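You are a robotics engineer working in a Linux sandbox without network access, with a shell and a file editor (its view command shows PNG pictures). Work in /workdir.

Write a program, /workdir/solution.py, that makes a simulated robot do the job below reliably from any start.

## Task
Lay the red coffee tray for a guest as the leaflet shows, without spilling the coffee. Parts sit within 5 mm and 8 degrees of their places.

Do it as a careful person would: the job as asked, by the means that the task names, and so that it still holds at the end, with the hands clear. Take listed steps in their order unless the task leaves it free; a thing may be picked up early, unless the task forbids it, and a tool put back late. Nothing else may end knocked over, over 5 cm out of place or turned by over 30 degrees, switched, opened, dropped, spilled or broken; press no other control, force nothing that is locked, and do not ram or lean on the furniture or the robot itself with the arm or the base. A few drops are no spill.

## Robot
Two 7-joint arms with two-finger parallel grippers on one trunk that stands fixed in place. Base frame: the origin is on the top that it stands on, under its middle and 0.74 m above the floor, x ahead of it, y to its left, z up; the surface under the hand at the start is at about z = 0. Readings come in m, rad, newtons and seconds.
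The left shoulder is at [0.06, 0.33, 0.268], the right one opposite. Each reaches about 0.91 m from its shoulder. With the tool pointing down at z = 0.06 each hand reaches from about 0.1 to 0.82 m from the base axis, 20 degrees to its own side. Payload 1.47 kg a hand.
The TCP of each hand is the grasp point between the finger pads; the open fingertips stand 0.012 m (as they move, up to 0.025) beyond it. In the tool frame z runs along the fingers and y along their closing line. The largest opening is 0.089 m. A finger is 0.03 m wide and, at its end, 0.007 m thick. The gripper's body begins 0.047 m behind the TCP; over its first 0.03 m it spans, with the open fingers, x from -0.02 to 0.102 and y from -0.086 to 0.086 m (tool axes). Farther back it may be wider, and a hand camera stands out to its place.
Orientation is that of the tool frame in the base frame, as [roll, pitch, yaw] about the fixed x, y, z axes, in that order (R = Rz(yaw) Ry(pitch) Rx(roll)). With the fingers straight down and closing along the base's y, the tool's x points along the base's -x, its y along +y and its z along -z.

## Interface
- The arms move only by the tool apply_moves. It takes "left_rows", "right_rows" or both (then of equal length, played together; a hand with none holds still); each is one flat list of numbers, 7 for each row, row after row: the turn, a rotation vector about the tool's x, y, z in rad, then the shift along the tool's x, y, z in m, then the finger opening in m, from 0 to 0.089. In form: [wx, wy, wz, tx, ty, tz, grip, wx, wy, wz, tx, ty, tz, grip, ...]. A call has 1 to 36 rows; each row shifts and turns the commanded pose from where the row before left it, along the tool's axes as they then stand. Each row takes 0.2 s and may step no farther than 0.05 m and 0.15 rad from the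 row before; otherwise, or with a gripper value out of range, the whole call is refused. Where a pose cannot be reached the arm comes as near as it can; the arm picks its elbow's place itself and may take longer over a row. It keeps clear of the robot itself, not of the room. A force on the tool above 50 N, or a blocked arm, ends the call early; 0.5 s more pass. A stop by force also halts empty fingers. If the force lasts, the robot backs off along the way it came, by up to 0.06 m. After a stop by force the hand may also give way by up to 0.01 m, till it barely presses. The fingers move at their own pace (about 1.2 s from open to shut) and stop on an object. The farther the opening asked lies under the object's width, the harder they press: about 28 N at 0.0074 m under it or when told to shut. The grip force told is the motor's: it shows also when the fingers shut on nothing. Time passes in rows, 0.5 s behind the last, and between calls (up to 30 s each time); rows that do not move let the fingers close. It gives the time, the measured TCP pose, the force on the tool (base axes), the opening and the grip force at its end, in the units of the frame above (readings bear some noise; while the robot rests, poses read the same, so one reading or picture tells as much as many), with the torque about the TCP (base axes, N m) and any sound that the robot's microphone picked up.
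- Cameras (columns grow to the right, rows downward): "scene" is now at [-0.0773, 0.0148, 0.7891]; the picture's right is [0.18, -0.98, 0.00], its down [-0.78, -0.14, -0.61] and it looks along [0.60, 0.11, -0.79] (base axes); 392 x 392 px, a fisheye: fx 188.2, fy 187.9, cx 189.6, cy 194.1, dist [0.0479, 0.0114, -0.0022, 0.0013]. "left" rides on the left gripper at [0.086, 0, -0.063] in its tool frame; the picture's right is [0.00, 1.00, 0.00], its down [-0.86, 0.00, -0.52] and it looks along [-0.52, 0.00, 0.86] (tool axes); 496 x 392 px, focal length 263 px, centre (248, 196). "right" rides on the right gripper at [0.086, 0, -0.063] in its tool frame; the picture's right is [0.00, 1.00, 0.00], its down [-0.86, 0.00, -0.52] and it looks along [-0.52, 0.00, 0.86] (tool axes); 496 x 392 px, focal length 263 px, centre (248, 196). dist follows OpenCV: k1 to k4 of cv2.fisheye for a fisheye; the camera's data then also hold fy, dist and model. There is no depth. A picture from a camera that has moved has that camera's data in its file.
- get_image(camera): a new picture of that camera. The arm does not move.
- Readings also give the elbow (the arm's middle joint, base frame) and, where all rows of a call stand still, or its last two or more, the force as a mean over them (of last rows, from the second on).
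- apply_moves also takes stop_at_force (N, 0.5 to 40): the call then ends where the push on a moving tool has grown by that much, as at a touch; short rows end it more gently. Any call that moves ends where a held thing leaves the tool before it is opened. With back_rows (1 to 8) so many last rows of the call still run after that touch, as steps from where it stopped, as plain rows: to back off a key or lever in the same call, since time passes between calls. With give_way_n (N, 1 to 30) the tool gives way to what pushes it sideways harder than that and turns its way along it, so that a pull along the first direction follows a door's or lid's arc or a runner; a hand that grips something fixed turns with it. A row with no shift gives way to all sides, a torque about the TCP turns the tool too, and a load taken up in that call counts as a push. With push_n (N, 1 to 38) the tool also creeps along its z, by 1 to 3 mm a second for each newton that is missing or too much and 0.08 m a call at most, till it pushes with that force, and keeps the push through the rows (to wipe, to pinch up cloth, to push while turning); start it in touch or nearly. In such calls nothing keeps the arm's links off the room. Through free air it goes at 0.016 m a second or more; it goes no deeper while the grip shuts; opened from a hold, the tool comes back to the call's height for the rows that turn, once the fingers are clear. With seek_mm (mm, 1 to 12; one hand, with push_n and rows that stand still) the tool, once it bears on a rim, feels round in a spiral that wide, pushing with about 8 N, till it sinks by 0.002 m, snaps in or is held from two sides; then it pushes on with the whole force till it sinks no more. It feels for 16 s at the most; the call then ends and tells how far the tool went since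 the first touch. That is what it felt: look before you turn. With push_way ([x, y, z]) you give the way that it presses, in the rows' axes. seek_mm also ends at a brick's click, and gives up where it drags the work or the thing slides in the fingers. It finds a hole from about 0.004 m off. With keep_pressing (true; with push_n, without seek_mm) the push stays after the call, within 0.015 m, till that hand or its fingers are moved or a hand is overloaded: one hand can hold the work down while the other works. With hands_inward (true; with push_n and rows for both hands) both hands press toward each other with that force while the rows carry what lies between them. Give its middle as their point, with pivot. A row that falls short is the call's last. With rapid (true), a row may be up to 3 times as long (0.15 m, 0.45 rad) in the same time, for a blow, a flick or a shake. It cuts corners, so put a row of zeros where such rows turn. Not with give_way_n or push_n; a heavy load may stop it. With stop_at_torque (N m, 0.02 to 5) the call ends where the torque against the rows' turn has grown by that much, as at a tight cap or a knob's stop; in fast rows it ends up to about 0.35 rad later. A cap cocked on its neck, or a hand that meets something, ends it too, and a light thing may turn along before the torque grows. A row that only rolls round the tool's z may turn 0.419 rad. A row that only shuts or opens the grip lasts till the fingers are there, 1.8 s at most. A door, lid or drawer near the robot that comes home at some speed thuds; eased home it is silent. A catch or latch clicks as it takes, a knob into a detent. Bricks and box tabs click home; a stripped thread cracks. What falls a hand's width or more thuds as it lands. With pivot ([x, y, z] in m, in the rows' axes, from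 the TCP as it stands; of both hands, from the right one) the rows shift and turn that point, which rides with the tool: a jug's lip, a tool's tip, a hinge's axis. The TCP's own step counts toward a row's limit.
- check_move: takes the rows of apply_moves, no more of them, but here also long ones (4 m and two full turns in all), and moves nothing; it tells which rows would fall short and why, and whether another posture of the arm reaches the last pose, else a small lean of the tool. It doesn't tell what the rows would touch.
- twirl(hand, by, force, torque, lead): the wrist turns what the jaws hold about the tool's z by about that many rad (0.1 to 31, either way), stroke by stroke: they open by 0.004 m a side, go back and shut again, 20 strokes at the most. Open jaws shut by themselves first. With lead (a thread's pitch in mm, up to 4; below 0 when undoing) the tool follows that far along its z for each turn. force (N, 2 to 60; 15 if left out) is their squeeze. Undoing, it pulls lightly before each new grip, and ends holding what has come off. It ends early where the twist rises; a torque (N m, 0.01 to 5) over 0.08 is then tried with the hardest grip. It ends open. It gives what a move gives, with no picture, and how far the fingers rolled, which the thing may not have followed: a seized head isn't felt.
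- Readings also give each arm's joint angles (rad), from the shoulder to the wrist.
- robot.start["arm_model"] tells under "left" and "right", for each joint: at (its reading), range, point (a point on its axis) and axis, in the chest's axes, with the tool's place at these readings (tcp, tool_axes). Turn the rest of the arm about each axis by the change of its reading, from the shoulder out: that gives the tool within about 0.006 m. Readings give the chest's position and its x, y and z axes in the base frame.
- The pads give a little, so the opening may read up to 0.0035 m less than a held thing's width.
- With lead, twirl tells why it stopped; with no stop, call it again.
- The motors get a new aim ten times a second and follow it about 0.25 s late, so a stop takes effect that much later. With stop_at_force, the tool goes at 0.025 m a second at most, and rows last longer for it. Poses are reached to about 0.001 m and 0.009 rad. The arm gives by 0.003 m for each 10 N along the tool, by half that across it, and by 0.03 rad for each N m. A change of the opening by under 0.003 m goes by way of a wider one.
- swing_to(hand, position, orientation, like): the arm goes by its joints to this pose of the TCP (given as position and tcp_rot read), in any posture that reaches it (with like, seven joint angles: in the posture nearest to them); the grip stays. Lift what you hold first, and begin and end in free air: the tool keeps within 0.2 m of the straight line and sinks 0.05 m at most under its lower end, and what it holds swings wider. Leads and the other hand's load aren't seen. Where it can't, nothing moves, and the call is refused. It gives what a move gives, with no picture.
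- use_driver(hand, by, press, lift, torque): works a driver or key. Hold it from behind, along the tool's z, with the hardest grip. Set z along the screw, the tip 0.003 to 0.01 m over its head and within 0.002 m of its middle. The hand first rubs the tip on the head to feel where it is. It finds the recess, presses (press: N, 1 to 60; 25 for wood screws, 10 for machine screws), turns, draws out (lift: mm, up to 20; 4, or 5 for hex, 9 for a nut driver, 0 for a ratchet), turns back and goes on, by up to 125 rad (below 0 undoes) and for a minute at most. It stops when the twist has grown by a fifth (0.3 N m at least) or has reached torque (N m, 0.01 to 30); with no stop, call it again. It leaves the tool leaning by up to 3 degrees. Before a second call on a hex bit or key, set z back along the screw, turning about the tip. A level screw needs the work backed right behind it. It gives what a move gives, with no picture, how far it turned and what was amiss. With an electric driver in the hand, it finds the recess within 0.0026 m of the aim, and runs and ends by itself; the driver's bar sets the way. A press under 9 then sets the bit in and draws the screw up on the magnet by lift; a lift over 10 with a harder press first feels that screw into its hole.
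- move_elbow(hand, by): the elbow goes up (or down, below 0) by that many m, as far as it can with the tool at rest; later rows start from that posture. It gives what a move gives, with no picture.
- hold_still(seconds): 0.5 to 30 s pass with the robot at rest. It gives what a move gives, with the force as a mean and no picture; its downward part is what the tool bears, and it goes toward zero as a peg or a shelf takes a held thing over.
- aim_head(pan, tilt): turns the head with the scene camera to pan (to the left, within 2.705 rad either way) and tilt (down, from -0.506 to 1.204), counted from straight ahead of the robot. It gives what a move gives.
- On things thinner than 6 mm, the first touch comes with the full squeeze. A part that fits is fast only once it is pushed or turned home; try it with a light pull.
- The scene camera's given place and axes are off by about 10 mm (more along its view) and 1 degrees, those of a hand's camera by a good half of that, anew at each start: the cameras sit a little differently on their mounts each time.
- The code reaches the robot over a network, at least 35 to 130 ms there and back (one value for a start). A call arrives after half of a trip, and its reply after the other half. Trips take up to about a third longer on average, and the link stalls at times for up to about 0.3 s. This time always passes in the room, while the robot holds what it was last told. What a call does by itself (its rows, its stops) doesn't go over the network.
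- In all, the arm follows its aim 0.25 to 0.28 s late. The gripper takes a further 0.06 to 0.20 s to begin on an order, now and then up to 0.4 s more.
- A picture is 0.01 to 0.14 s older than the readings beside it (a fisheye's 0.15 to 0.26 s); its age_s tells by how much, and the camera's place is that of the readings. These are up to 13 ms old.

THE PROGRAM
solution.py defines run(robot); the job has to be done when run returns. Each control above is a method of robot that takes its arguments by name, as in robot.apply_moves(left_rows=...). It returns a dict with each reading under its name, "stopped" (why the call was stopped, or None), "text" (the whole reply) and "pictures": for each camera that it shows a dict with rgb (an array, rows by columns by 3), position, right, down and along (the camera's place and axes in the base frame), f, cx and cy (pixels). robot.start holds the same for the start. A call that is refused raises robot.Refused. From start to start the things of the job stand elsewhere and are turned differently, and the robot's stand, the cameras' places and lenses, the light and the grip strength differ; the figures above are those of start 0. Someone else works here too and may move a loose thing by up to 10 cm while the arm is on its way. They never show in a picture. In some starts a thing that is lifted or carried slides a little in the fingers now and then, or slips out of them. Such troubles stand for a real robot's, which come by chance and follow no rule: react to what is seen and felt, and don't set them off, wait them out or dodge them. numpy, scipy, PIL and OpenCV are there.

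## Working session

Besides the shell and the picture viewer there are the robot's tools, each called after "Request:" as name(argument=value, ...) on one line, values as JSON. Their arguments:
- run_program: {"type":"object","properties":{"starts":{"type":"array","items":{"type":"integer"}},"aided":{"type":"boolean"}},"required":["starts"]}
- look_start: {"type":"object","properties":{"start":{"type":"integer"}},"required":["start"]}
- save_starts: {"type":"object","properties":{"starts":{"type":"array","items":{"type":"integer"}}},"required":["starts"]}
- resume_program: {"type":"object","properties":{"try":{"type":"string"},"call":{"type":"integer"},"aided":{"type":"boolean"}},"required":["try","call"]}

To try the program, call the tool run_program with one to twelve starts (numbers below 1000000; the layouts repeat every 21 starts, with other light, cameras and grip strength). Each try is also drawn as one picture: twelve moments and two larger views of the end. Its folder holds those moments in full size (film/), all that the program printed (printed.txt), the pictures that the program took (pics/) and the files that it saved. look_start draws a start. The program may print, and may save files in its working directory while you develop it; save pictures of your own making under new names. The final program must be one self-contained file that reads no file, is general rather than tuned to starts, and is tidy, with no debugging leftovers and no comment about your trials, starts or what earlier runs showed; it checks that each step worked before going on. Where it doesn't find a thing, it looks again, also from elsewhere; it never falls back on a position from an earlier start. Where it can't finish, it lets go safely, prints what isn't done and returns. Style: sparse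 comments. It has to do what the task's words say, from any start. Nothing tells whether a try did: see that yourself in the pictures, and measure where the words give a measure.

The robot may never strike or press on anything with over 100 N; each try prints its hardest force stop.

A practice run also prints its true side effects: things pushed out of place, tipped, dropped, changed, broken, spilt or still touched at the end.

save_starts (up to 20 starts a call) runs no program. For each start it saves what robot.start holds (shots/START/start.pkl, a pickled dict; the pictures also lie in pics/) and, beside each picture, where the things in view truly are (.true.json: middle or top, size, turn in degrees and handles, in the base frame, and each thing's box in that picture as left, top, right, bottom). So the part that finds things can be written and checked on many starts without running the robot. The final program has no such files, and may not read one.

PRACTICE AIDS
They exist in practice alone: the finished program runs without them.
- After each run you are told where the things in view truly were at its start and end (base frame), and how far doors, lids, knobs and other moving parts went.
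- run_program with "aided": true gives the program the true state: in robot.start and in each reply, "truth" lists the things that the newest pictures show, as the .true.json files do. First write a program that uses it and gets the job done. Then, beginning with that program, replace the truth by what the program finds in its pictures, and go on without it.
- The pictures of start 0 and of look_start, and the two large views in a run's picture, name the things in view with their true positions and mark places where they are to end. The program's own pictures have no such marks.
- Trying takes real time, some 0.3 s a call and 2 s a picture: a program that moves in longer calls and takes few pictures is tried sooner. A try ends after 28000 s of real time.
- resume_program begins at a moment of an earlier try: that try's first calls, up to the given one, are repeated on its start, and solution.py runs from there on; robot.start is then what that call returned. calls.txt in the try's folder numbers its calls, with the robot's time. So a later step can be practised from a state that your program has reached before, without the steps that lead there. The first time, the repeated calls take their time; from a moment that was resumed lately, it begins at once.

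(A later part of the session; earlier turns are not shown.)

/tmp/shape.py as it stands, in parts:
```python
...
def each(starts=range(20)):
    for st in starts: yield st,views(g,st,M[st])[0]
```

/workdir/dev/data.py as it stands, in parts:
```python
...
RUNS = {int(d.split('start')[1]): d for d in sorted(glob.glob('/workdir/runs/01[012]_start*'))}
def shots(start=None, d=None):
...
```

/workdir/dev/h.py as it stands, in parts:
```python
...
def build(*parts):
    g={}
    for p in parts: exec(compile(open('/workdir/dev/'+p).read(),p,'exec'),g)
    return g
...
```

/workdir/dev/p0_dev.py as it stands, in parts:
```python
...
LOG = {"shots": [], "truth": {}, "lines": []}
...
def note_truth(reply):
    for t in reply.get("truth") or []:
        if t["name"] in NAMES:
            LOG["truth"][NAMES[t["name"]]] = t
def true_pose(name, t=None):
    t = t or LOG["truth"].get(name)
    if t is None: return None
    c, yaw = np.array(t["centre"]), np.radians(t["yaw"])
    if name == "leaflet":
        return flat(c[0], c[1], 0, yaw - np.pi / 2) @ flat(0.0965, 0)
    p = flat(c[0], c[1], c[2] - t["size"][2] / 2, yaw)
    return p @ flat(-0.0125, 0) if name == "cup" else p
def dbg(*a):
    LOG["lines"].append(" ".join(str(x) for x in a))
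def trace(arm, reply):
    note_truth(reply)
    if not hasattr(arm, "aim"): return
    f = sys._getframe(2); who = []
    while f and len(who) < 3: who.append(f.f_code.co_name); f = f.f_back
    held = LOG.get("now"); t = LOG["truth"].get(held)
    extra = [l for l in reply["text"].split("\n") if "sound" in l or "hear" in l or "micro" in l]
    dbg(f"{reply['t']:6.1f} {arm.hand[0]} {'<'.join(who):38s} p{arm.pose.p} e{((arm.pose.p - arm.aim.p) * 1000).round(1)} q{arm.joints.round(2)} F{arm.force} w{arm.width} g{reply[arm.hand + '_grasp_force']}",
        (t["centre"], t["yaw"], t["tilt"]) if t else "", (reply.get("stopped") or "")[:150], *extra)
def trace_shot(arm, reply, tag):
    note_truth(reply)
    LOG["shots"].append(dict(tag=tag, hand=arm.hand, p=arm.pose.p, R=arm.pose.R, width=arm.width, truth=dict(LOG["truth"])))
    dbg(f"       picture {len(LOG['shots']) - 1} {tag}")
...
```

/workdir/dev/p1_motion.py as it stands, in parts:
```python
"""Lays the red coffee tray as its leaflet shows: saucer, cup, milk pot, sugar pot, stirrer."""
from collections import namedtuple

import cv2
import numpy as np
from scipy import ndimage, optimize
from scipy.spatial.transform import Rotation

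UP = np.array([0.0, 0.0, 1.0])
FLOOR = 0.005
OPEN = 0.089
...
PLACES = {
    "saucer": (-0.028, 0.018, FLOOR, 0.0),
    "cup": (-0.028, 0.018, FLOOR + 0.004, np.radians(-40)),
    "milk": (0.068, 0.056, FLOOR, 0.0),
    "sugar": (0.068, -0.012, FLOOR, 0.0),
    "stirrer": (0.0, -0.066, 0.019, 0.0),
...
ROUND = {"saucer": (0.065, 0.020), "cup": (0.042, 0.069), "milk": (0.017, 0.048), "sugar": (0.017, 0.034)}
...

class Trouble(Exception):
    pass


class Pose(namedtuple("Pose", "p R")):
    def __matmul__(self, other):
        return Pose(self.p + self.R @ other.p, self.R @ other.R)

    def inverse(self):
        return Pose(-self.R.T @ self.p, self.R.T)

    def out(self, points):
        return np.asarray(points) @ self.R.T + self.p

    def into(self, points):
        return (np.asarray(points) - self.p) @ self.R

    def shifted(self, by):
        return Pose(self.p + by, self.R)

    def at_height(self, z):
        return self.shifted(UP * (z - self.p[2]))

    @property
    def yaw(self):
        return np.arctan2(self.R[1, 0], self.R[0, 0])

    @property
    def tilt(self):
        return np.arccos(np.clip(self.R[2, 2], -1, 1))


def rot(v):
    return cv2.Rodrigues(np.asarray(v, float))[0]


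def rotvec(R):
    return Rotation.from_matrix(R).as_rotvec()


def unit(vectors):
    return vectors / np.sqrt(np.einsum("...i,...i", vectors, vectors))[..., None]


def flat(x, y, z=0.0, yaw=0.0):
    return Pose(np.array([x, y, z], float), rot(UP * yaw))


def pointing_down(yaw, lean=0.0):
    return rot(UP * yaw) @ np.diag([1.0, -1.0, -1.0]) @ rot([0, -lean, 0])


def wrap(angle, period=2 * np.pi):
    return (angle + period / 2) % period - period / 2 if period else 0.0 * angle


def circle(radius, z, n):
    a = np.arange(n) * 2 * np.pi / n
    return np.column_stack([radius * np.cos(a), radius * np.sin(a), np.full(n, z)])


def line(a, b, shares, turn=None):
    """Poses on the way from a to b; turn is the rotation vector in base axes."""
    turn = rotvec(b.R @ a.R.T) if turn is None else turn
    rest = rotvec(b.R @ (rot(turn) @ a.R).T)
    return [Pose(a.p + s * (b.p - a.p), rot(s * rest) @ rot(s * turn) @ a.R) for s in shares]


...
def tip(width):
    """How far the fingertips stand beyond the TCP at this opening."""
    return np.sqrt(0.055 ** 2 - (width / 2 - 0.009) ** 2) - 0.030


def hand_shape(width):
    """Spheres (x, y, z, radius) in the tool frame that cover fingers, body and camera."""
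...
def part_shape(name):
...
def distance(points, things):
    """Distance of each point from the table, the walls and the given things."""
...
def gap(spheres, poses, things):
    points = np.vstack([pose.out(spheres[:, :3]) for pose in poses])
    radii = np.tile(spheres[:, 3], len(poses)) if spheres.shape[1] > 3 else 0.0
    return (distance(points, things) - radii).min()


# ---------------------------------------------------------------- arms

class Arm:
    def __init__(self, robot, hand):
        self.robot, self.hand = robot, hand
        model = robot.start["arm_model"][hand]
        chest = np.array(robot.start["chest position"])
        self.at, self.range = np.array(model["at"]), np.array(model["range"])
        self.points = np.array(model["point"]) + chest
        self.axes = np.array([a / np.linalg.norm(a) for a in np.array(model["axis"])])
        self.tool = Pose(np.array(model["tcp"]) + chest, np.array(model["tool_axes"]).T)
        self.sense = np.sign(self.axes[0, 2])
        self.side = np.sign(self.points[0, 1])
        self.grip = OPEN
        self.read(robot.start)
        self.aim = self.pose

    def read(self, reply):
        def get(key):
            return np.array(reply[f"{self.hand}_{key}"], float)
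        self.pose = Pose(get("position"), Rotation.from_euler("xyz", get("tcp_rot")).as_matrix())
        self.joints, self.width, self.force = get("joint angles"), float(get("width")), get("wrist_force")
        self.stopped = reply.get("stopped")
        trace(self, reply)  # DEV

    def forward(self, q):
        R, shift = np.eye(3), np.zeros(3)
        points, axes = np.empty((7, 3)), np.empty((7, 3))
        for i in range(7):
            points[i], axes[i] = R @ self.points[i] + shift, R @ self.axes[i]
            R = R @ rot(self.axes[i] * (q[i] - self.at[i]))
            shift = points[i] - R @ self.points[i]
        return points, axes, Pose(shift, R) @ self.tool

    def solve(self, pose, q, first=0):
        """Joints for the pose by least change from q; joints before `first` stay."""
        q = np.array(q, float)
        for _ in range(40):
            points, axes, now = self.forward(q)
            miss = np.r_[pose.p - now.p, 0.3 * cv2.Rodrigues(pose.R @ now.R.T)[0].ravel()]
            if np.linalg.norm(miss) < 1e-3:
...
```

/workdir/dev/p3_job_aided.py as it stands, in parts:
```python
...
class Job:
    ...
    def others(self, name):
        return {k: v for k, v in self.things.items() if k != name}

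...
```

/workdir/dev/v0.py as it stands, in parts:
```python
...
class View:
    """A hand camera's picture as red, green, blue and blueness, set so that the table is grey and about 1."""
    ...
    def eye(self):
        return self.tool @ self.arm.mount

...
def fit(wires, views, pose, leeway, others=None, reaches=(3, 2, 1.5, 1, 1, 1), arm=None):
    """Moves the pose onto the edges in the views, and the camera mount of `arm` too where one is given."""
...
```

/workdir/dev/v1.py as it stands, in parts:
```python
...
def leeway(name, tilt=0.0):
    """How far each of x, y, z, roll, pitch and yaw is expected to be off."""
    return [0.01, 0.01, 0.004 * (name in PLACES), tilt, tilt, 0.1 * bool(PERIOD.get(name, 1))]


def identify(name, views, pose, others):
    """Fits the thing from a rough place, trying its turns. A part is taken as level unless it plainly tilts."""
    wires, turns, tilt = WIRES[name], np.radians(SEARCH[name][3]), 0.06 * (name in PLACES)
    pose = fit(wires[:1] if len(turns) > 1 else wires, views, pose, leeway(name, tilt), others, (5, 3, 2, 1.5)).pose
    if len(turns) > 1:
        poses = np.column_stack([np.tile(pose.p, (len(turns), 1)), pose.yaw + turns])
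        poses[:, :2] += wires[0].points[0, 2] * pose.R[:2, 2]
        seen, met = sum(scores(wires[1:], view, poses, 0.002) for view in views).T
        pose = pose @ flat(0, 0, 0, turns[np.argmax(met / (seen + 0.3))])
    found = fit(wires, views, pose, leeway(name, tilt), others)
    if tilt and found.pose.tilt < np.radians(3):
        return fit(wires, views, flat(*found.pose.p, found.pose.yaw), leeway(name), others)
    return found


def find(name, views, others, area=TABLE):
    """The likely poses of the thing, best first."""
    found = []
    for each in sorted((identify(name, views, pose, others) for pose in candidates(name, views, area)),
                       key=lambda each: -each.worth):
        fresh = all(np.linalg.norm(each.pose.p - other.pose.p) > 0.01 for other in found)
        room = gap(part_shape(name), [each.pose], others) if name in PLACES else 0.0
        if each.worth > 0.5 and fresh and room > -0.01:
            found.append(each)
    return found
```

```bash
cd /workdir; python3 - <<'E'
s=open('dev/p1_motion.py').read()
a=s.index("# ---------------------------------------------------------------- arms")
s=s[:a]+'''# ---------------------------------------------------------------- arms

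class Arm:
    def __init__(self, robot, hand):
        self.robot, self.hand = robot, hand
        model = robot.start["arm_model"][hand]
        chest = np.array(robot.start["chest position"])
        self.at, self.range = np.array(model["at"]), np.array(model["range"])
        self.points, self.axes = np.array(model["point"]) + chest, unit(np.array(model["axis"]))
        self.tool = Pose(np.array(model["tcp"]) + chest, np.array(model["tool_axes"]).T)
        self.side = np.sign(self.points[0, 1])
        self.grip = OPEN
        self.read(robot.start)
        self.aim = self.pose
        picture = robot.start["pictures"][hand]
        axes = np.column_stack([picture[key] for key in ("right", "down", "along")])
        self.mount = self.pose.inverse() @ Pose(np.array(picture["position"]), rot(rotvec(axes)))

    def read(self, reply):
        def get(key):
            return np.array(reply[f"{self.hand}_{key}"], float)
        self.pose = Pose(get("position"), Rotation.from_euler("xyz", get("tcp_rot")).as_matrix())
        self.joints, self.width = get("joint angles"), float(get("width"))
        trace(self, reply)  # DEV
        if reply.get("stopped"):
            self.aim = self.pose
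            raise (Slip if "left the tool" in reply["stopped"] else Halt)(reply["stopped"])

    def look(self):
        reply = self.robot.get_image(camera=self.hand)
        trace_shot(self, reply)  # DEV
        return View(reply["pictures"][self.hand], self)

    def forward(self, q):
        R, shift = np.eye(3), np.zeros(3)
        points, axes = np.empty((7, 3)), np.empty((7, 3))
        for i in range(7):
            points[i], axes[i] = R @ self.points[i] + shift, R @ self.axes[i]
            R = R @ rot(self.axes[i] * (q[i] - self.at[i]))
            shift = points[i] - R @ self.points[i]
        return points, axes, Pose(shift, R) @ self.tool

    def solve(self, pose, q, first=0):
        """Joints for the pose by least change from q, or None; joints before `first` stay."""
        q = np.array(q, float)
        for _ in range(30):
            points, axes, now = self.forward(q)
            miss = np.r_[pose.p - now.p, 0.3 * cv2.Rodrigues(pose.R @ now.R.T)[0].ravel()]
            if np.linalg.norm(miss) < 1e-3:
                return q
            J = np.vstack([np.cross(axes, now.p - points).T, 0.3 * axes.T])[:, first:]
            step = J.T @ np.linalg.solve(J @ J.T + 1e-4 * np.eye(6), miss)
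            q[first:] += step * min(1.0, 0.4 / abs(step).max())
        return None

    def shoulder_angles(self, bearing, things):
        """Angles to try for the first joint. The shoulder's housing must not swing past a near leaflet corner."""
        sweep = circle(0.14, -0.03, 36) + self.points[0]
        if self.joints[0] < -0.5 and ("leaflet" not in things or distance(sweep, things).min() < 0):
            return -1.6, -2.0, -2.4
        return max(bearing, 0.6) + np.array([0, 0.35, -0.25, 0.7])

    def posture(self, pose, things):
        """Elbow-up joints for the pose, and their ease."""
        wrist = pose.p - 0.25 * pose.R[:, 2] - self.points[0]
        bearing = -self.side * np.arctan2(wrist[1], wrist[0])
        best = None, -1.0
        for first in self.shoulder_angles(bearing, things):
            q = np.array([first, 0.1 * np.cos(bearing - first), bearing - first, 1.8, 0.0, 1.3, 0.0])
            rest = self.forward(q)[2].R.T @ pose.R
            q[6] = -self.side * np.arctan2(rest[1, 0] - rest[0, 1], rest[0, 0] + rest[1, 1])
            q = self.solve(pose, q, first=1)
            if q is not None:
                q[6] = wrap(q[6])
                best = max(best, (q, self.ease(q, things)), key=lambda pair: pair[1])
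            if best[1] > 0.02:
                break
        return best

    def ease(self, q, things):
        """Above 0 where the posture is clear of things, joint limits and singular poses."""
        points, axes, _ = self.forward(q)
        shoulder, elbow, wrist = points[1], points[3], points[5]
        upper, inward = unit(points[2] - shoulder), -self.side * axes[1]
        spheres = [(*(shoulder + upper * s + inward * t), 0.052)
                   for s, t in ((0, 0.04), (0, 0.085), (0.05, 0.085), (0.1, 0.08), (0.14, 0.06), (0.14, 0), (0.2, 0))]
        spheres += [(*(elbow + (wrist - elbow) * s), 0.075) for s in (0.0, 0.25, 0.5, 0.75, 1.0)]
        spheres = np.array(spheres)
        room = (distance(spheres[:, :3], things) - spheres[:, 3]).min()
        limits = np.minimum(q - self.range[:, 0], self.range[:, 1] - q).min() - 0.12
        return min(room, 0.1 * limits, 0.1 * (q[3] - 0.6), 0.1 * (q[5] - 0.15))

    def manages(self, q, poses, things):
        """Whether the arm gets from q through the poses in straight moves."""
        for pose in poses:
            q = self.solve(pose, q)
            if q is None or self.ease(q, things) < 0.002:
                return False
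        return True

    def swing(self, pose, q):
        angles = Rotation.from_matrix(pose.R).as_euler("xyz")
        try:
            reply = self.robot.swing_to(hand=self.hand, position=pose.p.tolist(),
                                        orientation=angles.tolist(), like=q.tolist())
        except self.robot.Refused as why:
            raise Halt(f"the {self.hand} arm finds no way: {why}")
        self.aim = pose
        self.read(reply)

    def play(self, poses, **options):
        """Runs through the poses, a row each."""
        rows = []
        for pose in poses:
            step = self.aim.inverse() @ pose
            rows += [float(v) for v in (*rotvec(step.R), *step.p, self.grip)]
            self.aim = pose
        self.read(self.robot.apply_moves(**{f"{self.hand}_rows": rows}, **options))

    def follow(self, path, step):
        """Runs along path(shares), starting and ending each call softly."""
        probes = path(np.linspace(0, 1, 21))
        strides = [a.inverse() @ b for a, b in zip(probes, probes[1:])]
        rows = 32 * max(max(np.linalg.norm(s.p) / step, np.linalg.norm(rotvec(s.R)) / 0.14, 1e-3) for s in strides)
        calls = int(np.ceil(rows / 36))
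        soft = (1 - np.cos(np.linspace(0, np.pi, int(np.ceil(rows / calls)) + 1)[1:])) / 2
        for call in range(calls):
            self.play(path((call + soft) / calls))

    def move(self, pose, step=0.04):
        self.follow(partial(line, self.aim, pose), step)

    def feel(self, pose, force, step=0.003):
        """A slow straight move that ends at a touch; true where it touched something."""
        rows = min(int(np.linalg.norm(pose.p - self.aim.p) / step) + 2, 36)
        try:
            self.play(line(self.aim, pose, np.linspace(0, 1, rows + 1)[1:]), stop_at_force=force)
        except Slip:
            raise
        except Halt:
            return True
        return False

    def set_grip(self, width):
        self.grip = width
        self.play([self.aim])

    def settle(self, pose, point=(0.0, 0.0, 0.0)):
        """Brings a point of the tool to where it lies in the pose; returns what the aim had to add."""
        for gain in (0.8, 0.6, 0.4):
            miss = pose.out(point) - self.pose.out(point)
            if np.linalg.norm(miss * [1, 1, 0.5]) < 0.0006:
                break
            self.play([self.aim.shifted(gain * np.clip(miss, -0.005, 0.005))])
        return self.aim.p - pose.p
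'''
s=s.replace('''from collections import namedtuple
''','''from collections import namedtuple
from functools import partial
''').replace("from scipy import ndimage, optimize\n","")
s=s.replace('''class Trouble(Exception):
    pass
''','''class Trouble(Exception):
    """The job cannot go on."""


class Halt(Trouble):
    """A move ended early."""


class Slip(Halt):
    """The part left the fingers."""
''')
s=s.replace('''def line(a, b, shares, turn=None):
    """Poses on the way from a to b; turn is the rotation vector in base axes."""
    turn = rotvec(b.R @ a.R.T) if turn is None else turn
    rest = rotvec(b.R @ (rot(turn) @ a.R).T)
    return [Pose(a.p + s * (b.p - a.p), rot(s * rest) @ rot(s * turn) @ a.R) for s in shares]
''','''def line(a, b, shares):
    turn = rotvec(b.R @ a.R.T)
    return [Pose(a.p + s * (b.p - a.p), rot(s * turn) @ a.R) for s in shares]
''')
s=s.replace('''    @property
    def yaw(self):''','''    def levelled(self):
        return flat(*self.p, self.yaw)

    @property
    def yaw(self):''')
open('dev/p1_motion.py','w').write(s)
s=open('dev/v1.py').read()
s=s.replace('''        room = gap(part_shape(name), [each.pose], others) if name in PLACES else 0.0
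        if each.worth > 0.5 and fresh and room > -0.01:''','''        printed = name in PLACES and "leaflet" in others and others["leaflet"].into(each.pose.p)[0] < 0.008
        if each.worth > 0.5 and fresh and not printed:''')
s=s.replace('''printed = name in PLACES and "leaflet" in others and others["leaflet"].into(each.pose.p)[0] < 0.008''','''printed = name in PLACES and distance(each.pose.at_height(0.02).p[None], others_of_leaflet)[0] < 0''') if False else s
s=s.replace("return fit(wires, views, flat(*found.pose.p, found.pose.yaw), leeway(name), others)","return fit(wires, views, found.pose.levelled(), leeway(name), others)")
s=s.replace('''        printed = name in PLACES and "leaflet" in others and others["leaflet"].into(each.pose.p)[0] < 0.008
        if each.worth > 0.5 and fresh and not printed:''','''        printed = name in PLACES and (abs(others["leaflet"].into(each.pose.p)[:2] + [0.1, 0]) < [0.108, 0.21]).all()
        if each.worth > 0.5 and fresh and not printed:''')
open('dev/v1.py','w').write(s)
E
cat > dev/p2_plan.py <<'E'


# ---------------------------------------------------------------- planning

# Opening to come with, opening to let go, width of the part where it is held, height of the fingertips over its foot.
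Jaws = namedtuple("Jaws", "wide loose held tips")
JAWS = {
    "saucer": Jaws(0.017, 0.018, 0.005, 0.010),
    "cup": Jaws(OPEN, OPEN, 0.083, 0.041),
    "milk": Jaws(0.054, 0.046, 0.0335, 0.021),
    "sugar": Jaws(0.054, 0.046, 0.0335, 0.012),
    "stirrer": Jaws(0.02, 0.014, 0.006, -0.004),
}
PINCH = np.radians(43)
DROOP = 0.022  # of the saucer's far side, when it is held by the rim
# The part goes along route(shares) in the air, and from there down to `end`; `joints` are those for the grasp.
Plan = namedtuple("Plan", "arm joints grasp route end")


def grasps(name, lying):
    """Tool poses in the part's frame; those of one list can stand in for each other by the part's symmetry."""
    turns = np.radians(np.arange(0, 360, 10))
    reach = tip(JAWS[name].held)
    if name == "saucer":
        along, across = -np.array([np.cos(PINCH), 0, np.sin(PINCH)]), np.array([-np.sin(PINCH), 0, np.cos(PINCH)])
        p = np.array([0.064, 0, 0.0185]) + along * (0.012 - reach) + across * 0.003
        rolls = [np.column_stack([np.cross(y, along), y, along]) for y in (across, -across)]
        return [[flat(0, 0, 0, a) @ Pose(p, R) for a in turns] for R in rolls]
    if name == "stirrer":
        tips = 0.0005 if lying else JAWS[name].tips
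        leans = [rot([roll, 0, 0]) @ pointing_down(0, pitch)
                 for roll, pitch in np.radians([(0, 0)] if lying else [(0, 0), (12, 0), (-12, 0)])]
        return [[flat(0, 0, 0, a) @ Pose(np.array([x, 0, 0.001]) - R[:, 2] * (reach + tips - 0.001), R)
                 for a in (0, np.pi)] for R in leans for x in (0, 0.008, -0.008)]
    poses = [Pose(UP * (JAWS[name].tips + reach), pointing_down(a)) for a in turns]
    if name == "sugar":
        return [poses]
    return [[g] for g in poses if abs(g.R[0, 1]) < (0.55 if name == "cup" else 0.72)]


def backed_off(name, pose):
    return pose.shifted(-0.022 * pose.R[:, 2]) if name == "saucer" else pose


def overlap(name):
    """How far the fingers reach down beside the part."""
    return 0.007 if name == "stirrer" else ROUND[name][1] - JAWS[name].tips


def room(name, pose, width, things):
    """Above 0 where the hand fits at this grasp; 1 where it has plenty of room."""
    shape, poses = hand_shape(width), [pose, backed_off(name, pose)]
    fingers = shape[:, 2] > -0.047
    if name in ("saucer", "stirrer"):
        near = (gap(shape[fingers], [p.shifted(UP * 0.005) for p in poses], things) - 0.002) / 0.004
    else:
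        near = gap(shape[fingers], poses, things) / 0.01
    return min(near, gap(shape[~fingers], poses, things) / 0.012, 1.0)


def arc(start, end, turn, bend, z, shares):
    middle = (start.p + end.p) / 2 + bend * np.cross(UP, unit((end.p - start.p) * [1, 1, 0] + 1e-6))
    return [flat(*((1 - s) ** 2 * start.p + 2 * s * (1 - s) * middle + s ** 2 * end.p)[:2], z, start.yaw + s * turn)
            for s in shares]


def lowest_route(name, arm, joints, grasp, start, end, things):
    """The lowest way through the air, straight or bent round things, that hand, arm and part have room for."""
    droop = DROOP * (name == "saucer")
    part = np.pad(part_shape(name) - UP * droop, ((0, 0), (0, 1)))
    hand = hand_shape(JAWS[name].held)
    load = np.vstack([part, np.column_stack([grasp.out(hand[:, :3]), hand[:, 3]])]) - [0, 0, 0.008, 0]
    lowest = max(start.p[2], end.p[2]) + max(droop + 0.016, overlap(name) + 0.003)
    short = wrap(end.yaw - start.yaw)

    def manages(route, things):
        poses = line(start, route([0])[0], (0.5, 1)) + route(np.linspace(0, 1, 18)) + [end]
        return arm.manages(joints, [pose @ grasp for pose in poses], things)

    bends = (0, 0.1, -0.1, 0.2, -0.2, 0.3, -0.3)
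    for turn in (short, short - np.copysign(2 * np.pi, short)):
        ways = [bend for bend in bends if manages(partial(arc, start, end, turn, bend, lowest + 0.02), things)]
        for z in lowest + np.arange(0, 0.12, 0.008):
            for bend in ways:
                route = partial(arc, start, end, turn, bend, z)
                poses = route(np.linspace(0, 1, 36))
                on_table = max(pose.p[0] for pose in poses) <= max(start.p[0], end.p[0], 0.6) + 0.005
                if on_table and gap(load, poses, things) > 0.004 and manages(route, things):
                    return route
    return None


def plan(name, arms, start, goal, things):
    """The handiest way for one arm to take the part from start to goal, or None."""
    def rate(arm, pose, space):
        joints, ease = arm.posture(pose, things) if space > 0 else (None, -1.0)
        return min(space, ease / 0.02), joints

    options = []
    for group in grasps(name, lying=start.p[2] < 0.012):
        picks = [(g, room(name, start @ g, JAWS[name].wide, things)) for g in group]
        places = [(goal @ g, room(name, goal @ g, JAWS[name].loose, things)) for g in group]
        for arm in arms:
            ends = [(place, *rate(arm, place, space)) for place, space in places]
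            ends = [end for end in ends if end[1] > 0]
            for g, space in picks if ends else []:
                first, q0 = rate(arm, start @ g, space)
                for place, last, q1 in ends if first > 0 else []:
                    worth = min(first, last) + 0.1 * (first + last) - 0.03 * abs(q1 - q0).sum()
                    worth -= 0.02 * max(abs(q0[6]), abs(q1[6])) + 0.3 * abs(g.R[0, 1]) * (name in ("cup", "milk"))
                    worth -= 15 * abs(g.p[0]) * (name == "stirrer")
                    options.append((worth, arm, q0, g, place @ g.inverse()))
    for _, arm, joints, grasp, end in sorted(options, key=lambda option: -option[0])[:40]:
        route = lowest_route(name, arm, joints, grasp, start, end, things)
        if route:
            dbg("plan", name, arm.hand, len(options), round(_, 2), np.round(route.args[2:], 3), joints.round(2), grasp.p.round(3))  # DEV
            return Plan(arm, joints, grasp, route, end)
    return None
E
python3 - <<'E'
s=open('/workdir/dev/p0_dev.py').read()
s=s.replace("F{arm.force}","F{np.array(reply[arm.hand + '_wrist_force'])}")
s=s.replace('''def trace_shot(arm, reply, tag):
    note_truth(reply)
''','''def trace_shot(arm, reply):
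    note_truth(reply)
    f = sys._getframe(2); who = []
    while f and len(who) < 3: who.append(f.f_code.co_name); f = f.f_back
    tag = str(LOG.get("now")) + " " + "<".join(who)
''').replace('width=arm.width, truth','width=arm.width, mount=tuple(arm.mount), truth')
open('/workdir/dev/p0_dev.py','w').write(s)
E
cat > /tmp/pl.py <<'E'
import sys,pickle,json,glob,types,time; sys.path.insert(0,'/workdir/dev')
from h import *
g=build('p1_motion.py','p0_dev.py','v0.py','v1.py','p2_plan.py'); globals().update(g)
def layout(st):
    S=pickle.load(open(data.RUNS[st]+'/shots.pkl','rb')); s=[s for s in S if s['tag']=='leaflet'][0]
    return {n:true_pose(n,t) for n,t in s['truth'].items()}
def arms_of(st):
    robot=types.SimpleNamespace(start=pickle.load(open(f'/workdir/shots/{st}/start.pkl','rb')))
    return [Arm(robot,h) for h in ('left','right')]
if __name__=='__main__':
  for st in map(int,sys.argv[1:]):
    T=layout(st); A=arms_of(st)
    for name in PLACES:
        goal=T['tray']@flat(*PLACES[name]); t0=time.time()
        p=plan(name,A,T[name],goal,{k:v for k,v in T.items() if k!=name})
        print(st,LOG['lines'][-1] if p else f'{name} NONE', f'{time.time()-t0:.1f}s')
        T[name]=goal
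E
export OMP_NUM_THREADS=1; (python3 /tmp/pl.py 0 1 2 3 4 5 6 7 8 9 > /tmp/o1.txt 2>&1 & python3 /tmp/pl.py 10 11 12 13 14 15 16 17 18 19 > /tmp/o2.txt 2>&1; wait); cat /tmp/o1.txt /tmp/o2.txt
```

```text
0 plan saucer right 420 1.01 [0.89  0.    0.051] [ 0.6   0.88 -0.16  1.42 -0.41  1.5   0.98] [ 0.07  -0.012  0.029] 2.0s
0 plan cup right 27 1.11 [0.611 0.    0.04 ] [ 0.6  -0.25 -0.59  2.83 -0.28  0.54 -0.02] [0.    0.    0.055] 0.4s
0 plan milk right 36 1.09 [1.588 0.    0.035] [ 1.14  0.94 -0.    1.15  0.    1.05  1.14] [0.    0.    0.045] 0.3s
0 plan sugar left 980 1.07 [-0.454  0.     0.03 ] [ 0.6   0.46 -0.47  2.1   0.34  0.66 -1.2 ] [0.    0.    0.036] 0.9s
0 plan stirrer left 12 0.98 [0.035 0.2   0.043] [ 0.6   0.35 -0.67  2.27  0.27  0.83 -1.85] [ 0.008 -0.004  0.02 ] 0.4s
1 plan saucer right 225 0.93 [-0.175  0.1    0.052] [ 0.6   0.61 -0.13  1.92 -0.75  1.13  0.9 ] [0.071 0.    0.029] 1.0s
1 plan cup right 13 1.1 [1.536 0.    0.04 ] [ 0.6  -0.11 -0.79  2.69 -0.16  0.53  1.22] [0.    0.    0.055] 0.5s
1 plan milk right 35 1.1 [-0.628  0.     0.035] [ 1.17  1.07  0.    0.93  0.    1.14 -0.42] [0.    0.    0.045] 0.4s
1 plan sugar right 2016 1.09 [-0.105  0.     0.03 ] [ 0.77  0.69  0.    1.63  0.    0.82 -0.3 ] [0.    0.    0.036] 0.4s
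1 plan stirrer left 12 0.96 [-0.454  0.1    0.051] [ 0.6   0.66 -0.51  1.75  0.35  1.05  1.35] [ 0.008 -0.004  0.02 ] 0.4s
2 plan saucer right 293 1.01 [0.716 0.    0.051] [ 0.87  0.6  -0.05  1.92 -0.8   1.15  0.93] [0.067 0.024 0.029] 1.8s
2 plan cup left 28 1.06 [2.182 0.    0.04 ] [ 1.04  0.91  0.    1.17 -0.    1.06 -0.17] [0.    0.    0.055] 0.2s
2 plan milk left 18 1.04 [ 0.07  -0.2    0.083] [ 0.6  -0.09 -0.77  2.73 -0.14  0.49 -1.57] [0.    0.    0.045] 0.8s
2 plan sugar right 1568 1.03 [-1.065 -0.1    0.03 ] [ 1.09  0.4   0.    2.13 -0.    0.62  1.49] [0.    0.    0.036] 0.4s
2 plan stirrer left 12 0.91 [-3.386 -0.2    0.043] [ 0.6   0.52 -0.75  2.07  0.49  0.95  1.46] [ 0.008 -0.004  0.02 ] 0.5s
3 plan saucer right 273 1.03 [0.506 0.    0.052] [ 0.6   0.55 -0.26  2.05 -0.78  1.02  0.88] [-0.012 -0.07   0.029] 1.4s
3 plan cup right 14 1.03 [1.676 0.    0.04 ] [ 0.6  -0.36 -0.9   2.84 -0.51  0.59  0.94] [0.    0.    0.055] 0.6s
3 plan milk left 18 1.07 [-3.019  0.     0.035] [ 0.6   0.31 -0.52  2.27  0.27  0.62  1.37] [0.    0.    0.045] 0.6s
3 plan sugar right 1960 1.09 [-0.401  0.1    0.03 ] [ 1.04  0.51 -0.    1.94  0.    0.69 -0.96] [0.    0.    0.036] 0.4s
3 plan stirrer left 12 0.95 [0.175 0.    0.051] [ 0.6   0.66 -0.55  1.76  0.37  1.04 -1.83] [ 0.008 -0.004  0.02 ] 0.4s
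4 plan saucer right 544 1.01 [ 0.733 -0.1    0.051] [ 0.6   0.39 -0.85  2.49  1.73  0.98 -0.99] [-0.046  0.055  0.029] 2.0s
4 plan cup left 28 1.0 [-2.286  0.     0.04 ] [ 1.09  1.04  0.    0.94 -0.    1.16  1.69] [0.    0.    0.055] 0.3s
4 plan milk left 18 1.02 [-0.279  0.1    0.035] [ 0.6   0.04 -0.89  2.61  0.07  0.5  -0.9 ] [0.    0.    0.045] 0.7s
4 plan sugar left 1008 0.96 [0.035 0.3   0.07 ] [ 0.6  -0.17 -0.69  2.83 -0.24  0.45 -0.9 ] [0.    0.    0.036] 1.2s
4 plan stirrer left 12 0.93 [-3.089 -0.2    0.091] [ 0.6   0.48 -0.83  2.16  0.53  0.93  1.51] [ 0.008 -0.004  0.02 ] 0.7s
5 plan saucer right 160 1.01 [0.663 0.    0.067] [ 0.6   0.16 -0.65  2.68  2.4   0.59 -1.15] [0.07  0.012 0.029] 1.5s
5 plan cup left 28 1.13 [0.908 0.    0.04 ] [ 1.01  0.75  0.    1.46  0.    0.94 -0.58] [0.    0.    0.055] 0.2s
5 plan milk right 36 1.08 [0.908 0.1   0.035] [ 1.15  0.66 -0.    1.65 -0.    0.83  2.04] [0.    0.    0.045] 0.3s
5 plan sugar left 1008 1.05 [-0.925  0.     0.07 ] [ 0.6   0.62 -0.72  1.96  0.58  0.77  0.49] [0.    0.    0.036] 1.1s
5 plan stirrer left 16 0.96 [-1.553  0.1    0.091] [ 0.6   0.61 -0.48  1.81  0.36  1.02  1.51] [ 0.008 -0.004  0.02 ] 0.5s
6 plan saucer right 501 0.99 [1.152 0.    0.051] [ 0.6   0.87 -0.03  1.42 -0.57  1.48  0.96] [-0.046  0.055  0.029] 1.1s
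6 plan cup right 25 1.01 [2.339 0.    0.04 ] [ 0.6  -0.09 -0.52  2.7  -0.09  0.53  1.66] [0.    0.    0.055] 0.4s
6 plan milk left 18 1.05 [-3.229  0.     0.043] [ 0.6   0.61 -0.48  1.83  0.39  0.79  1.54] [0.    0.    0.045] 0.7s
6 plan sugar left 2016 1.06 [-0.314  0.3    0.03 ] [ 0.6   0.64 -0.25  1.74  0.21  0.78 -1.04] [0.    0.    0.036] 0.5s
6 plan stirrer left 12 0.31 [-3.054 -0.2    0.043] [ 0.6   0.46 -0.69  2.13  0.32  0.89  1.15] [ 0.    -0.004  0.02 ] 0.5s
7 plan saucer right 423 1.02 [0.471 0.    0.052] [ 0.78  0.33 -0.18  2.37 -1.98  0.5   1.04] [ 0.012 -0.07   0.029] 1.4s
7 plan cup left 28 1.06 [2.653 0.    0.04 ] [ 1.04  0.71 -0.    1.52 -0.    0.91 -0.72] [0.    0.    0.055] 0.2s
7 plan milk left 18 0.7 [-3.089 -0.3    0.067] [ 0.6   0.06 -0.66  2.58  0.08  0.51  1.58] [0.    0.    0.045] 0.7s
7 plan sugar left 1008 1.07 [-0.855 -0.3    0.07 ] [ 0.6   0.55 -0.57  2.    0.44  0.72 -0.94] [0.    0.    0.036] 1.1s
7 plan stirrer left 12 0.82 [-3.194 -0.2    0.043] [ 0.6   0.38 -0.7   2.24  0.32  0.85  1.31] [ 0.    -0.004  0.02 ] 0.6s
8 plan saucer right 380 1.01 [1.03  0.    0.051] [ 0.6   0.57 -0.11  1.97 -0.76  1.13  0.94] [-0.024  0.067  0.029] 1.3s
8 plan cup left 28 1.07 [2.199 0.    0.04 ] [ 1.02  0.79  0.    1.39 -0.    0.97 -0.23] [0.    0.    0.055] 0.2s
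8 plan milk right 36 1.04 [ 1.728 -0.3    0.067] [ 1.19  0.85  0.    1.32 -0.    0.97  1.28] [0.    0.    0.045] 0.4s
8 plan sugar left 1008 1.09 [-0.646 -0.3    0.086] [ 0.6   0.61 -0.3   1.81  0.25  0.76 -0.69] [0.    0.    0.036] 0.9s
8 plan stirrer left 14 0.93 [-3.072 -0.2    0.043] [ 0.6   0.45 -0.53  2.08  0.31  0.91  1.44] [ 0.008 -0.004  0.02 ] 0.4s
9 plan saucer right 348 1.02 [0.628 0.    0.052] [ 0.6   0.53 -0.33  2.09 -0.74  1.    0.88] [-0.036  0.062  0.029] 1.1s
9 plan cup right 13 0.89 [-2.531  0.     0.04 ] [ 0.95 -0.67 -1.26  2.82 -0.94  0.81  0.19] [0.    0.    0.055] 0.5s
9 plan milk left 36 1.14 [-0.454  0.     0.035] [ 0.6   0.69 -0.17  1.62  0.14  0.85 -0.67] [0.    0.    0.045] 0.3s
9 plan sugar left 980 1.08 [-0.628  0.     0.03 ] [ 0.6   0.56 -0.39  1.92  0.31  0.72 -0.85] [0.    0.    0.036] 1.0s
9 plan stirrer left 18 0.96 [-0.035  0.     0.051] [ 0.6   0.38 -0.38  2.15  0.27  0.86 -1.43] [ 0.008 -0.004  0.02 ] 0.4s
10 plan saucer right 76 0.88 [-4.538  0.     0.067] [ 0.6   0.2  -0.43  2.6  -1.98  0.55  1.16] [0.062 0.036 0.029] 1.0s
10 plan cup right 14 1.05 [-1.815  0.     0.04 ] [ 0.6  -0.33 -0.86  2.84 -0.46  0.57 -1.  ] [0.    0.    0.055] 0.4s
10 plan milk left 36 1.06 [-2.81   0.     0.035] [ 0.6   0.62 -0.19  1.73  0.15  0.8   0.06] [0.    0.    0.045] 0.3s
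10 plan sugar right 1960 0.85 [-0.803  0.3    0.054] [ 1.04  0.7   0.    1.61 -0.    0.84  0.18] [0.    0.    0.036] 0.5s
10 plan stirrer right 24 0.93 [-1.414  0.2    0.083] [ 0.78  1.04  0.01  0.98  0.16  1.25 -0.74] [ 0.008 -0.004  0.02 ] 0.4s
11 plan saucer right 264 1.03 [0.576 0.    0.051] [ 0.6   0.73 -0.19  1.72 -0.61  1.23  0.86] [ 0.046 -0.055  0.029] 1.1s
11 plan cup right 14 1.07 [-0.733  0.     0.04 ] [ 0.6  -0.19 -0.61  2.78 -0.22  0.53 -1.4 ] [0.    0.    0.055] 0.4s
11 plan milk left 18 1.04 [2.025 0.1   0.035] [ 0.6   0.59 -0.44  1.85  0.35  0.78 -0.5 ] [0.    0.    0.045] 0.5s
11 plan sugar left 1988 1.08 [-0.367  0.     0.03 ] [ 0.6   0.45 -0.28  2.07  0.2   0.65 -1.04] [0.    0.    0.036] 0.6s
11 plan stirrer left 12 0.93 [0.14  0.    0.059] [ 0.6   0.48 -0.67  2.1   0.32  0.9  -2.  ] [ 0.008 -0.004  0.02 ] 0.5s
12 plan saucer right 340 1.03 [0.681 0.    0.051] [ 0.6   0.59 -0.07  1.94 -0.77  1.16  0.95] [0.067 0.024 0.029] 1.5s
12 plan cup left 28 1.11 [0.855 0.    0.04 ] [ 1.06  0.92 -0.    1.16  0.    1.07 -0.75] [0.    0.    0.055] 0.2s
12 plan milk left 18 1.09 [-2.409  0.     0.035] [ 0.6   0.35 -0.79  2.29  0.42  0.64  1.64] [0.    0.    0.045] 0.6s
12 plan sugar left 1008 1.07 [-0.611 -0.1    0.03 ] [ 0.6   0.51 -0.34  1.99  0.26  0.69  0.45] [0.    0.    0.036] 0.9s
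12 plan stirrer left 12 1.01 [-1.431 -0.1    0.043] [ 0.6   0.33 -0.58  2.36  0.71  0.39  0.58] [-0.008  0.004  0.02 ] 0.6s
13 plan saucer right 194 1.02 [0.785 0.    0.052] [ 0.6   0.25 -0.49  2.52 -2.3   0.44  1.28] [ 0.012 -0.07   0.029] 1.3s
13 plan cup right 14 1.03 [-1.309  0.     0.04 ] [ 0.6  -0.15 -0.86  2.72 -0.23  0.53 -1.52] [0.    0.    0.055] 0.5s
13 plan milk right 35 0.95 [ 1.187 -0.3    0.035] [ 0.95  0.85  0.    1.31 -0.    0.98  0.94] [0.    0.    0.045] 0.3s
13 plan sugar left 1008 1.06 [-0.82  -0.3    0.046] [ 0.6   0.65 -0.39  1.76  0.33  0.79 -1.42] [0.    0.    0.036] 1.1s
13 plan stirrer right 18 0.96 [-0.785 -0.1    0.043] [ 1.02  1.03 -0.02  1.06 -0.18  0.93 -0.54] [-0.008  0.004  0.02 ] 0.4s
14 plan saucer right 69 0.22 [-0.873  0.     0.051] [ 0.6   0.23 -0.36  2.54 -2.23  0.48  1.23] [-0.024  0.067  0.029] 2.0s
14 plan cup right 14 1.12 [0.646 0.    0.04 ] [ 0.6  -0.13 -0.66  2.72 -0.16  0.53  1.44] [0.    0.    0.055] 0.4s
14 plan milk right 33 1.02 [2.409 0.2   0.035] [ 0.6   0.65 -0.27  1.71  0.22  0.82 -0.49] [0.    0.    0.045] 0.5s
14 plan sugar left 1980 1.06 [-0.541 -0.3    0.03 ] [ 0.6   0.58 -0.1   1.83  0.09  0.74  0.97] [0.    0.    0.036] 0.4s
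14 plan stirrer left 18 0.96 [-1.623  0.     0.043] [ 0.6   0.43 -0.32  2.17  0.18  0.36  1.76] [-0.008  0.004  0.02 ] 0.4s
15 plan saucer right 288 1.03 [0.593 0.    0.052] [ 0.6   0.32 -0.41  2.43 -1.44  0.65  0.98] [-0.062 -0.036  0.029] 1.1s
15 plan cup right 14 1.04 [2.321 0.    0.04 ] [ 0.6  -0.19 -0.74  2.76 -0.25  0.53  0.39] [0.    0.    0.055] 0.5s
15 plan milk left 36 1.08 [1.518 0.    0.035] [ 0.6   0.39 -0.11  2.11  0.07  0.64 -1.49] [0.    0.    0.045] 0.3s
15 plan sugar left 1008 1.07 [-1.117  0.     0.03 ] [ 0.6   0.59 -0.6   1.95  0.48  0.75  0.42] [0.    0.    0.036] 1.0s
15 plan stirrer left 18 0.96 [0.908 0.1   0.043] [ 0.6   0.38 -0.55  2.19  0.34  0.86 -1.52] [ 0.008 -0.004  0.02 ] 0.4s
16 plan saucer right 291 1.03 [0.611 0.    0.051] [ 0.6   0.44 -0.26  2.24 -1.03  0.86  0.91] [0.067 0.024 0.029] 1.6s
16 plan cup right 14 1.01 [-2.95  0.    0.04] [ 0.6  -0.2  -0.67  2.78 -0.24  0.53 -1.61] [0.    0.    0.055] 0.6s
16 plan milk right 34 1.06 [-3.002  0.     0.035] [ 1.02  0.38  0.    2.12 -0.    0.64 -1.5 ] [0.    0.    0.045] 0.3s
16 plan sugar right 2016 1.05 [-0.524  0.     0.03 ] [ 1.13  0.69  0.    1.63 -0.    0.82  1.09] [0.    0.    0.036] 0.5s
16 plan stirrer left 18 0.96 [1.152 0.1   0.043] [ 0.6   0.49 -0.47  2.01  0.29  0.93 -1.69] [ 0.008 -0.004  0.02 ] 0.4s
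17 plan saucer right 406 1.01 [0.925 0.    0.051] [ 0.61  0.6  -0.05  1.91 -0.79  1.16  0.93] [0.07  0.012 0.029] 1.4s
17 plan cup left 27 1.14 [0.314 0.    0.04 ] [ 1.    0.7  -0.    1.55 -0.    0.9   0.72] [0.    0.    0.055] 0.2s
17 plan milk left 18 1.09 [-0.349 -0.3    0.051] [ 0.6   0.69 -0.74  1.84  0.6   0.85  0.64] [0.    0.    0.045] 0.6s
17 plan sugar right 2016 1.05 [-0.524 -0.1    0.03 ] [ 1.2   0.93  0.    1.21 -0.    1.   -0.05] [0.    0.    0.036] 0.6s
17 plan stirrer left 12 0.94 [-0.873  0.     0.043] [ 0.95  0.38 -0.88  2.43  0.81  0.35  0.99] [0.    0.004 0.02 ] 0.4s
18 plan saucer right 372 1.04 [0.471 0.    0.052] [ 0.6   0.61 -0.07  1.91 -0.91  1.06  0.85] [-0.071  0.     0.029] 1.3s
18 plan cup left 28 1.11 [-0.349  0.     0.04 ] [ 1.08  0.95  0.    1.1  -0.    1.09  0.49] [0.    0.    0.055] 0.2s
18 plan milk left 18 1.12 [-1.239  0.     0.035] [ 0.6   0.32 -0.89  2.38  0.45  0.6   0.35] [0.    0.    0.045] 0.6s
18 plan sugar left 1008 1.06 [-0.628 -0.1    0.038] [ 0.6   0.61 -0.37  1.83  0.3   0.76  0.46] [0.    0.    0.036] 1.0s
18 plan stirrer right 17 0.98 [-1.449  0.2    0.043] [ 1.    1.02 -0.03  1.06 -0.21  1.03 -0.11] [-0.008  0.004  0.02 ] 0.4s
19 plan saucer right 220 1.02 [0.977 0.    0.051] [ 0.6   0.59 -0.19  1.96 -0.72  1.11  0.91] [-0.024 -0.067  0.029] 1.1s
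19 plan cup right 28 1.06 [1.937 0.    0.04 ] [ 0.6  -0.14 -0.37  2.75 -0.1   0.52  1.44] [0.    0.    0.055] 0.2s
19 plan milk right 36 1.11 [ 0.419 -0.2    0.043] [ 1.13  0.63 -0.    1.71  0.    0.8   0.03] [0.    0.    0.045] 0.4s
19 plan sugar left 1008 0.9 [-3.019 -0.2    0.086] [ 0.6   0.5  -0.71  2.14  0.52  0.68  0.93] [0.    0.    0.036] 1.2s
19 plan stirrer left 12 0.91 [-2.967 -0.2    0.043] [ 0.6   0.52 -0.49  1.96  0.27  0.94  1.3 ] [ 0.008 -0.004  0.02 ] 0.5s
```

```bash
cd /workdir; python3 - <<'E'
s=open('dev/p2_plan.py').read()
a=s.index("    for _, arm, joints, grasp, end in sorted(")
s=s[:a]+'''    best, merit = None, -np.inf
    for worth, arm, joints, grasp, end in sorted(options, key=lambda option: -option[0])[:40]:
        if worth <= merit:
            break
        route, extra_height = lowest_route(name, arm, joints, grasp, start, end, things)
        if route and worth - 4 * extra_height > merit:
            best, merit = Plan(arm, joints, grasp, route, end), worth - 4 * extra_height
    best and dbg("plan", name, best.arm.hand, len(options), round(merit, 2), np.round(best.route.args[2:], 3), best.joints.round(2), best.grasp.p.round(3))  # DEV
    return best
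'''
s=s.replace('''                    return route
    return None
''','''                    return route, z - lowest
    return None, None
''')
s=s.replace('''    """The lowest way through the air, straight or bent round things, that hand, arm and part have room for."""''','''    """The lowest way, straight or bent round things, that hand, arm and part have room for; and its extra height."""''')
s=s.replace("        return [poses]\n","        return [poses[::2]]\n")
s=s.replace('''        leans = [rot([roll, 0, 0]) @ pointing_down(0, pitch)
                 for roll, pitch in np.radians([(0, 0)] if lying else [(0, 0), (12, 0), (-12, 0)])]
''','''        leans = [rot([roll, 0, 0]) @ pointing_down(0) for roll in np.radians([0] if lying else [0, 12, -12])]
''')
open('dev/p2_plan.py','w').write(s)
E
cat > /tmp/pl2.py <<'E'
import sys; sys.path.insert(0,'/tmp')
from pl import *
rng=np.random.default_rng(int(sys.argv[1])); N={}
for k in range(int(sys.argv[2])):
    st=rng.integers(20); T=layout(st); A=arms_of(st)
    if 'neg' in sys.argv: A[1].joints[0]=-1; 
    for name in PLACES:
        goal=T['tray']@flat(*PLACES[name]); O={k:v for k,v in T.items() if k!=name}
        for _ in range(200):
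            if 'neg' in sys.argv: p=T[name]; break
            s=rng.uniform(0,1)*(rng.uniform()<0.5); c=T[name].p*(1-s)+goal.p*s+rng.uniform(-.07,.07,3)*(0.3 if s else 1)
            if not 0.3<c[0]<0.62: continue
            ok=False
            for z in (0,FLOOR):
                p=flat(c[0],c[1],z,T[name].yaw+rng.uniform(-.5,.5))
                if abs(gap(part_shape(name),[p.shifted(UP*.001)],O)-.001)<1e-4: ok=True; break
            if ok: break
        else: T[name]=goal; continue
        t0=time.time(); r=plan(name,A,p,goal,O)
        N.setdefault(name,[]).append(r is not None)
        if not r: print(st,name,'NONE',p.p.round(3),round(np.degrees(p.yaw)),'tray',T['tray'].p.round(2),round(np.degrees(T['tray'].yaw)),f'{time.time()-t0:.1f}s')
        T[name]=goal
print({k:(sum(v),len(v)) for k,v in N.items()})
E
export OMP_NUM_THREADS=1; (python3 /tmp/pl2.py 1 50 > /tmp/o1.txt 2>&1 & python3 /tmp/pl2.py 2 30 neg > /tmp/o2.txt 2>&1; wait); cat /tmp/o1.txt /tmp/o2.txt
```

```text
9 stirrer NONE [0.532 0.24  0.   ] 93 tray [ 0.47 -0.09  0.  ] 94 0.0s
18 stirrer NONE [0.469 0.218 0.005] 41 tray [ 0.45 -0.01  0.  ] 166 0.0s
6 stirrer NONE [0.522 0.361 0.005] 93 tray [0.46 0.14 0.  ] -92 0.0s
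11 stirrer NONE [0.571 0.374 0.   ] 95 tray [ 0.52 -0.04  0.  ] 89 0.0s
12 stirrer NONE [0.554 0.326 0.005] 58 tray [ 0.44 -0.02  0.  ] 165 0.0s
18 stirrer NONE [0.532 0.184 0.   ] 61 tray [ 0.45 -0.01  0.  ] 166 0.0s
0 stirrer NONE [0.48  0.341 0.005] 81 tray [0.46 0.09 0.  ] 91 0.0s
18 stirrer NONE [0.489 0.25  0.005] 97 tray [ 0.45 -0.01  0.  ] 166 0.0s
2 stirrer NONE [0.577 0.355 0.   ] 109 tray [0.53 0.07 0.  ] -84 0.0s
13 stirrer NONE [0.534 0.304 0.   ] 85 tray [ 0.48 -0.06  0.  ] -131 0.0s
6 stirrer NONE [0.517 0.361 0.005] 75 tray [0.46 0.14 0.  ] -92 0.0s
13 stirrer NONE [0.534 0.261 0.   ] 99 tray [ 0.48 -0.06  0.  ] -131 0.0s
3 stirrer NONE [ 0.575 -0.053  0.005] 93 tray [ 0.5  -0.07  0.  ] 92 0.0s
5 stirrer NONE [0.614 0.168 0.   ] 81 tray [0.53 0.   0.  ] 1 0.0s
1 stirrer NONE [0.612 0.248 0.005] 81 tray [ 0.45 -0.09  0.  ] 55 0.0s
6 milk NONE [0.578 0.162 0.   ] 94 tray [0.46 0.14 0.  ] -92 0.1s
6 stirrer NONE [0.474 0.337 0.005] 86 tray [0.46 0.14 0.  ] -92 0.0s
{'saucer': (50, 50), 'cup': (50, 50), 'milk': (49, 50), 'sugar': (50, 50), 'stirrer': (34, 50)}
{'saucer': (30, 30), 'cup': (30, 30), 'milk': (30, 30), 'sugar': (30, 30), 'stirrer': (30, 30)}
```

```bash
cd /workdir; python3 - <<'E'
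s=open('dev/p2_plan.py').read()
a=s.index('    if name == "stirrer":\n        tips'); b=s.index("    poses = [Pose(UP * (JAWS")
s=s[:a]+'''    if name == "stirrer":
        tips = 0.0005 if lying else JAWS[name].tips
        leans = [rot([roll, 0, 0]) @ pointing_down(0) for roll in np.radians([0, 12, -12])]
        return [[flat(0, 0, 0, a) @ Pose(np.array([x, 0, 0.001]) - R[:, 2] * (reach + tips - 0.001), R)
                 for a in (0, np.pi) for R in leans] for x in (0, 0.008)] + [
                [flat(0, 0, 0, a) @ Pose(np.array([-0.008, 0, 0.001]) - R[:, 2] * (reach + tips - 0.001), R)
                 for a in (0, np.pi) for R in leans]]
'''+s[b:]
s=s.replace('''                 for a in (0, np.pi) for R in leans] for x in (0, 0.008)] + [
                [flat(0, 0, 0, a) @ Pose(np.array([-0.008, 0, 0.001]) - R[:, 2] * (reach + tips - 0.001), R)
                 for a in (0, np.pi) for R in leans]]
''','''                 for a in (0, np.pi) for R in leans] for x in (0, 0.008, -0.008)]
''')
s=s.replace('''    options = []
    for group in grasps(name, lying=start.p[2] < 0.012):
        picks = [(g, room(name, start @ g, JAWS[name].wide, things)) for g in group]
''','''    options, lying = [], name == "stirrer" and start.p[2] < 0.014
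    for group in grasps(name, lying):
        picks = [(g, room(name, start @ g, JAWS[name].wide, things)) for g in group if not lying or g.R[2, 2] < -0.99]
''')
s=s.replace('''                    worth -= 15 * abs(g.p[0]) * (name == "stirrer")
                    options.append((worth, arm, q0, g, place @ g.inverse()))
''','''                    end = place @ g.inverse()
                    worth -= (15 * abs(g.p[0]) + end.tilt) * (name == "stirrer")
                    options.append((worth, arm, q0, g, end))
''')
s+='''

def plan_in_two(name, arms, start, goal, things):
    """The first half of a way by a free spot on the table, where the part can be taken anew."""
    spots = [flat(x, y, 0, start.yaw + turn) for x in (0.36, 0.46, 0.56) for y in np.arange(-0.4, 0.45, 0.05)
             for turn in (0, 1.5, -1.5)]
    spots = [spot for spot in spots if gap(part_shape(name), [spot.shifted(UP * 0.015)], things) > 0.014]
    for spot in sorted(spots, key=lambda spot: np.linalg.norm(spot.p - start.p))[:24]:
        first = plan(name, arms, spot, goal, things) and plan(name, arms, start, spot, things)
        if first:
            return first
    return None
'''
open('dev/p2_plan.py','w').write(s)
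E
sed -i 's/t0=time.time(); r=plan(name,A,p,goal,O)/t0=time.time(); r=plan(name,A,p,goal,O); r or print("relay", bool(plan_in_two(name,A,p,goal,O)))/' /tmp/pl2.py
export OMP_NUM_THREADS=1; (python3 /tmp/pl2.py 1 50 > /tmp/o1.txt 2>&1 & python3 /tmp/pl2.py 3 50 > /tmp/o2.txt 2>&1; wait); cat /tmp/o1.txt /tmp/o2.txt
```

```text
Still running in the background as job /tmp/bash_jobs.1000/4e5ba9ba7b5c (pid 3316).
```

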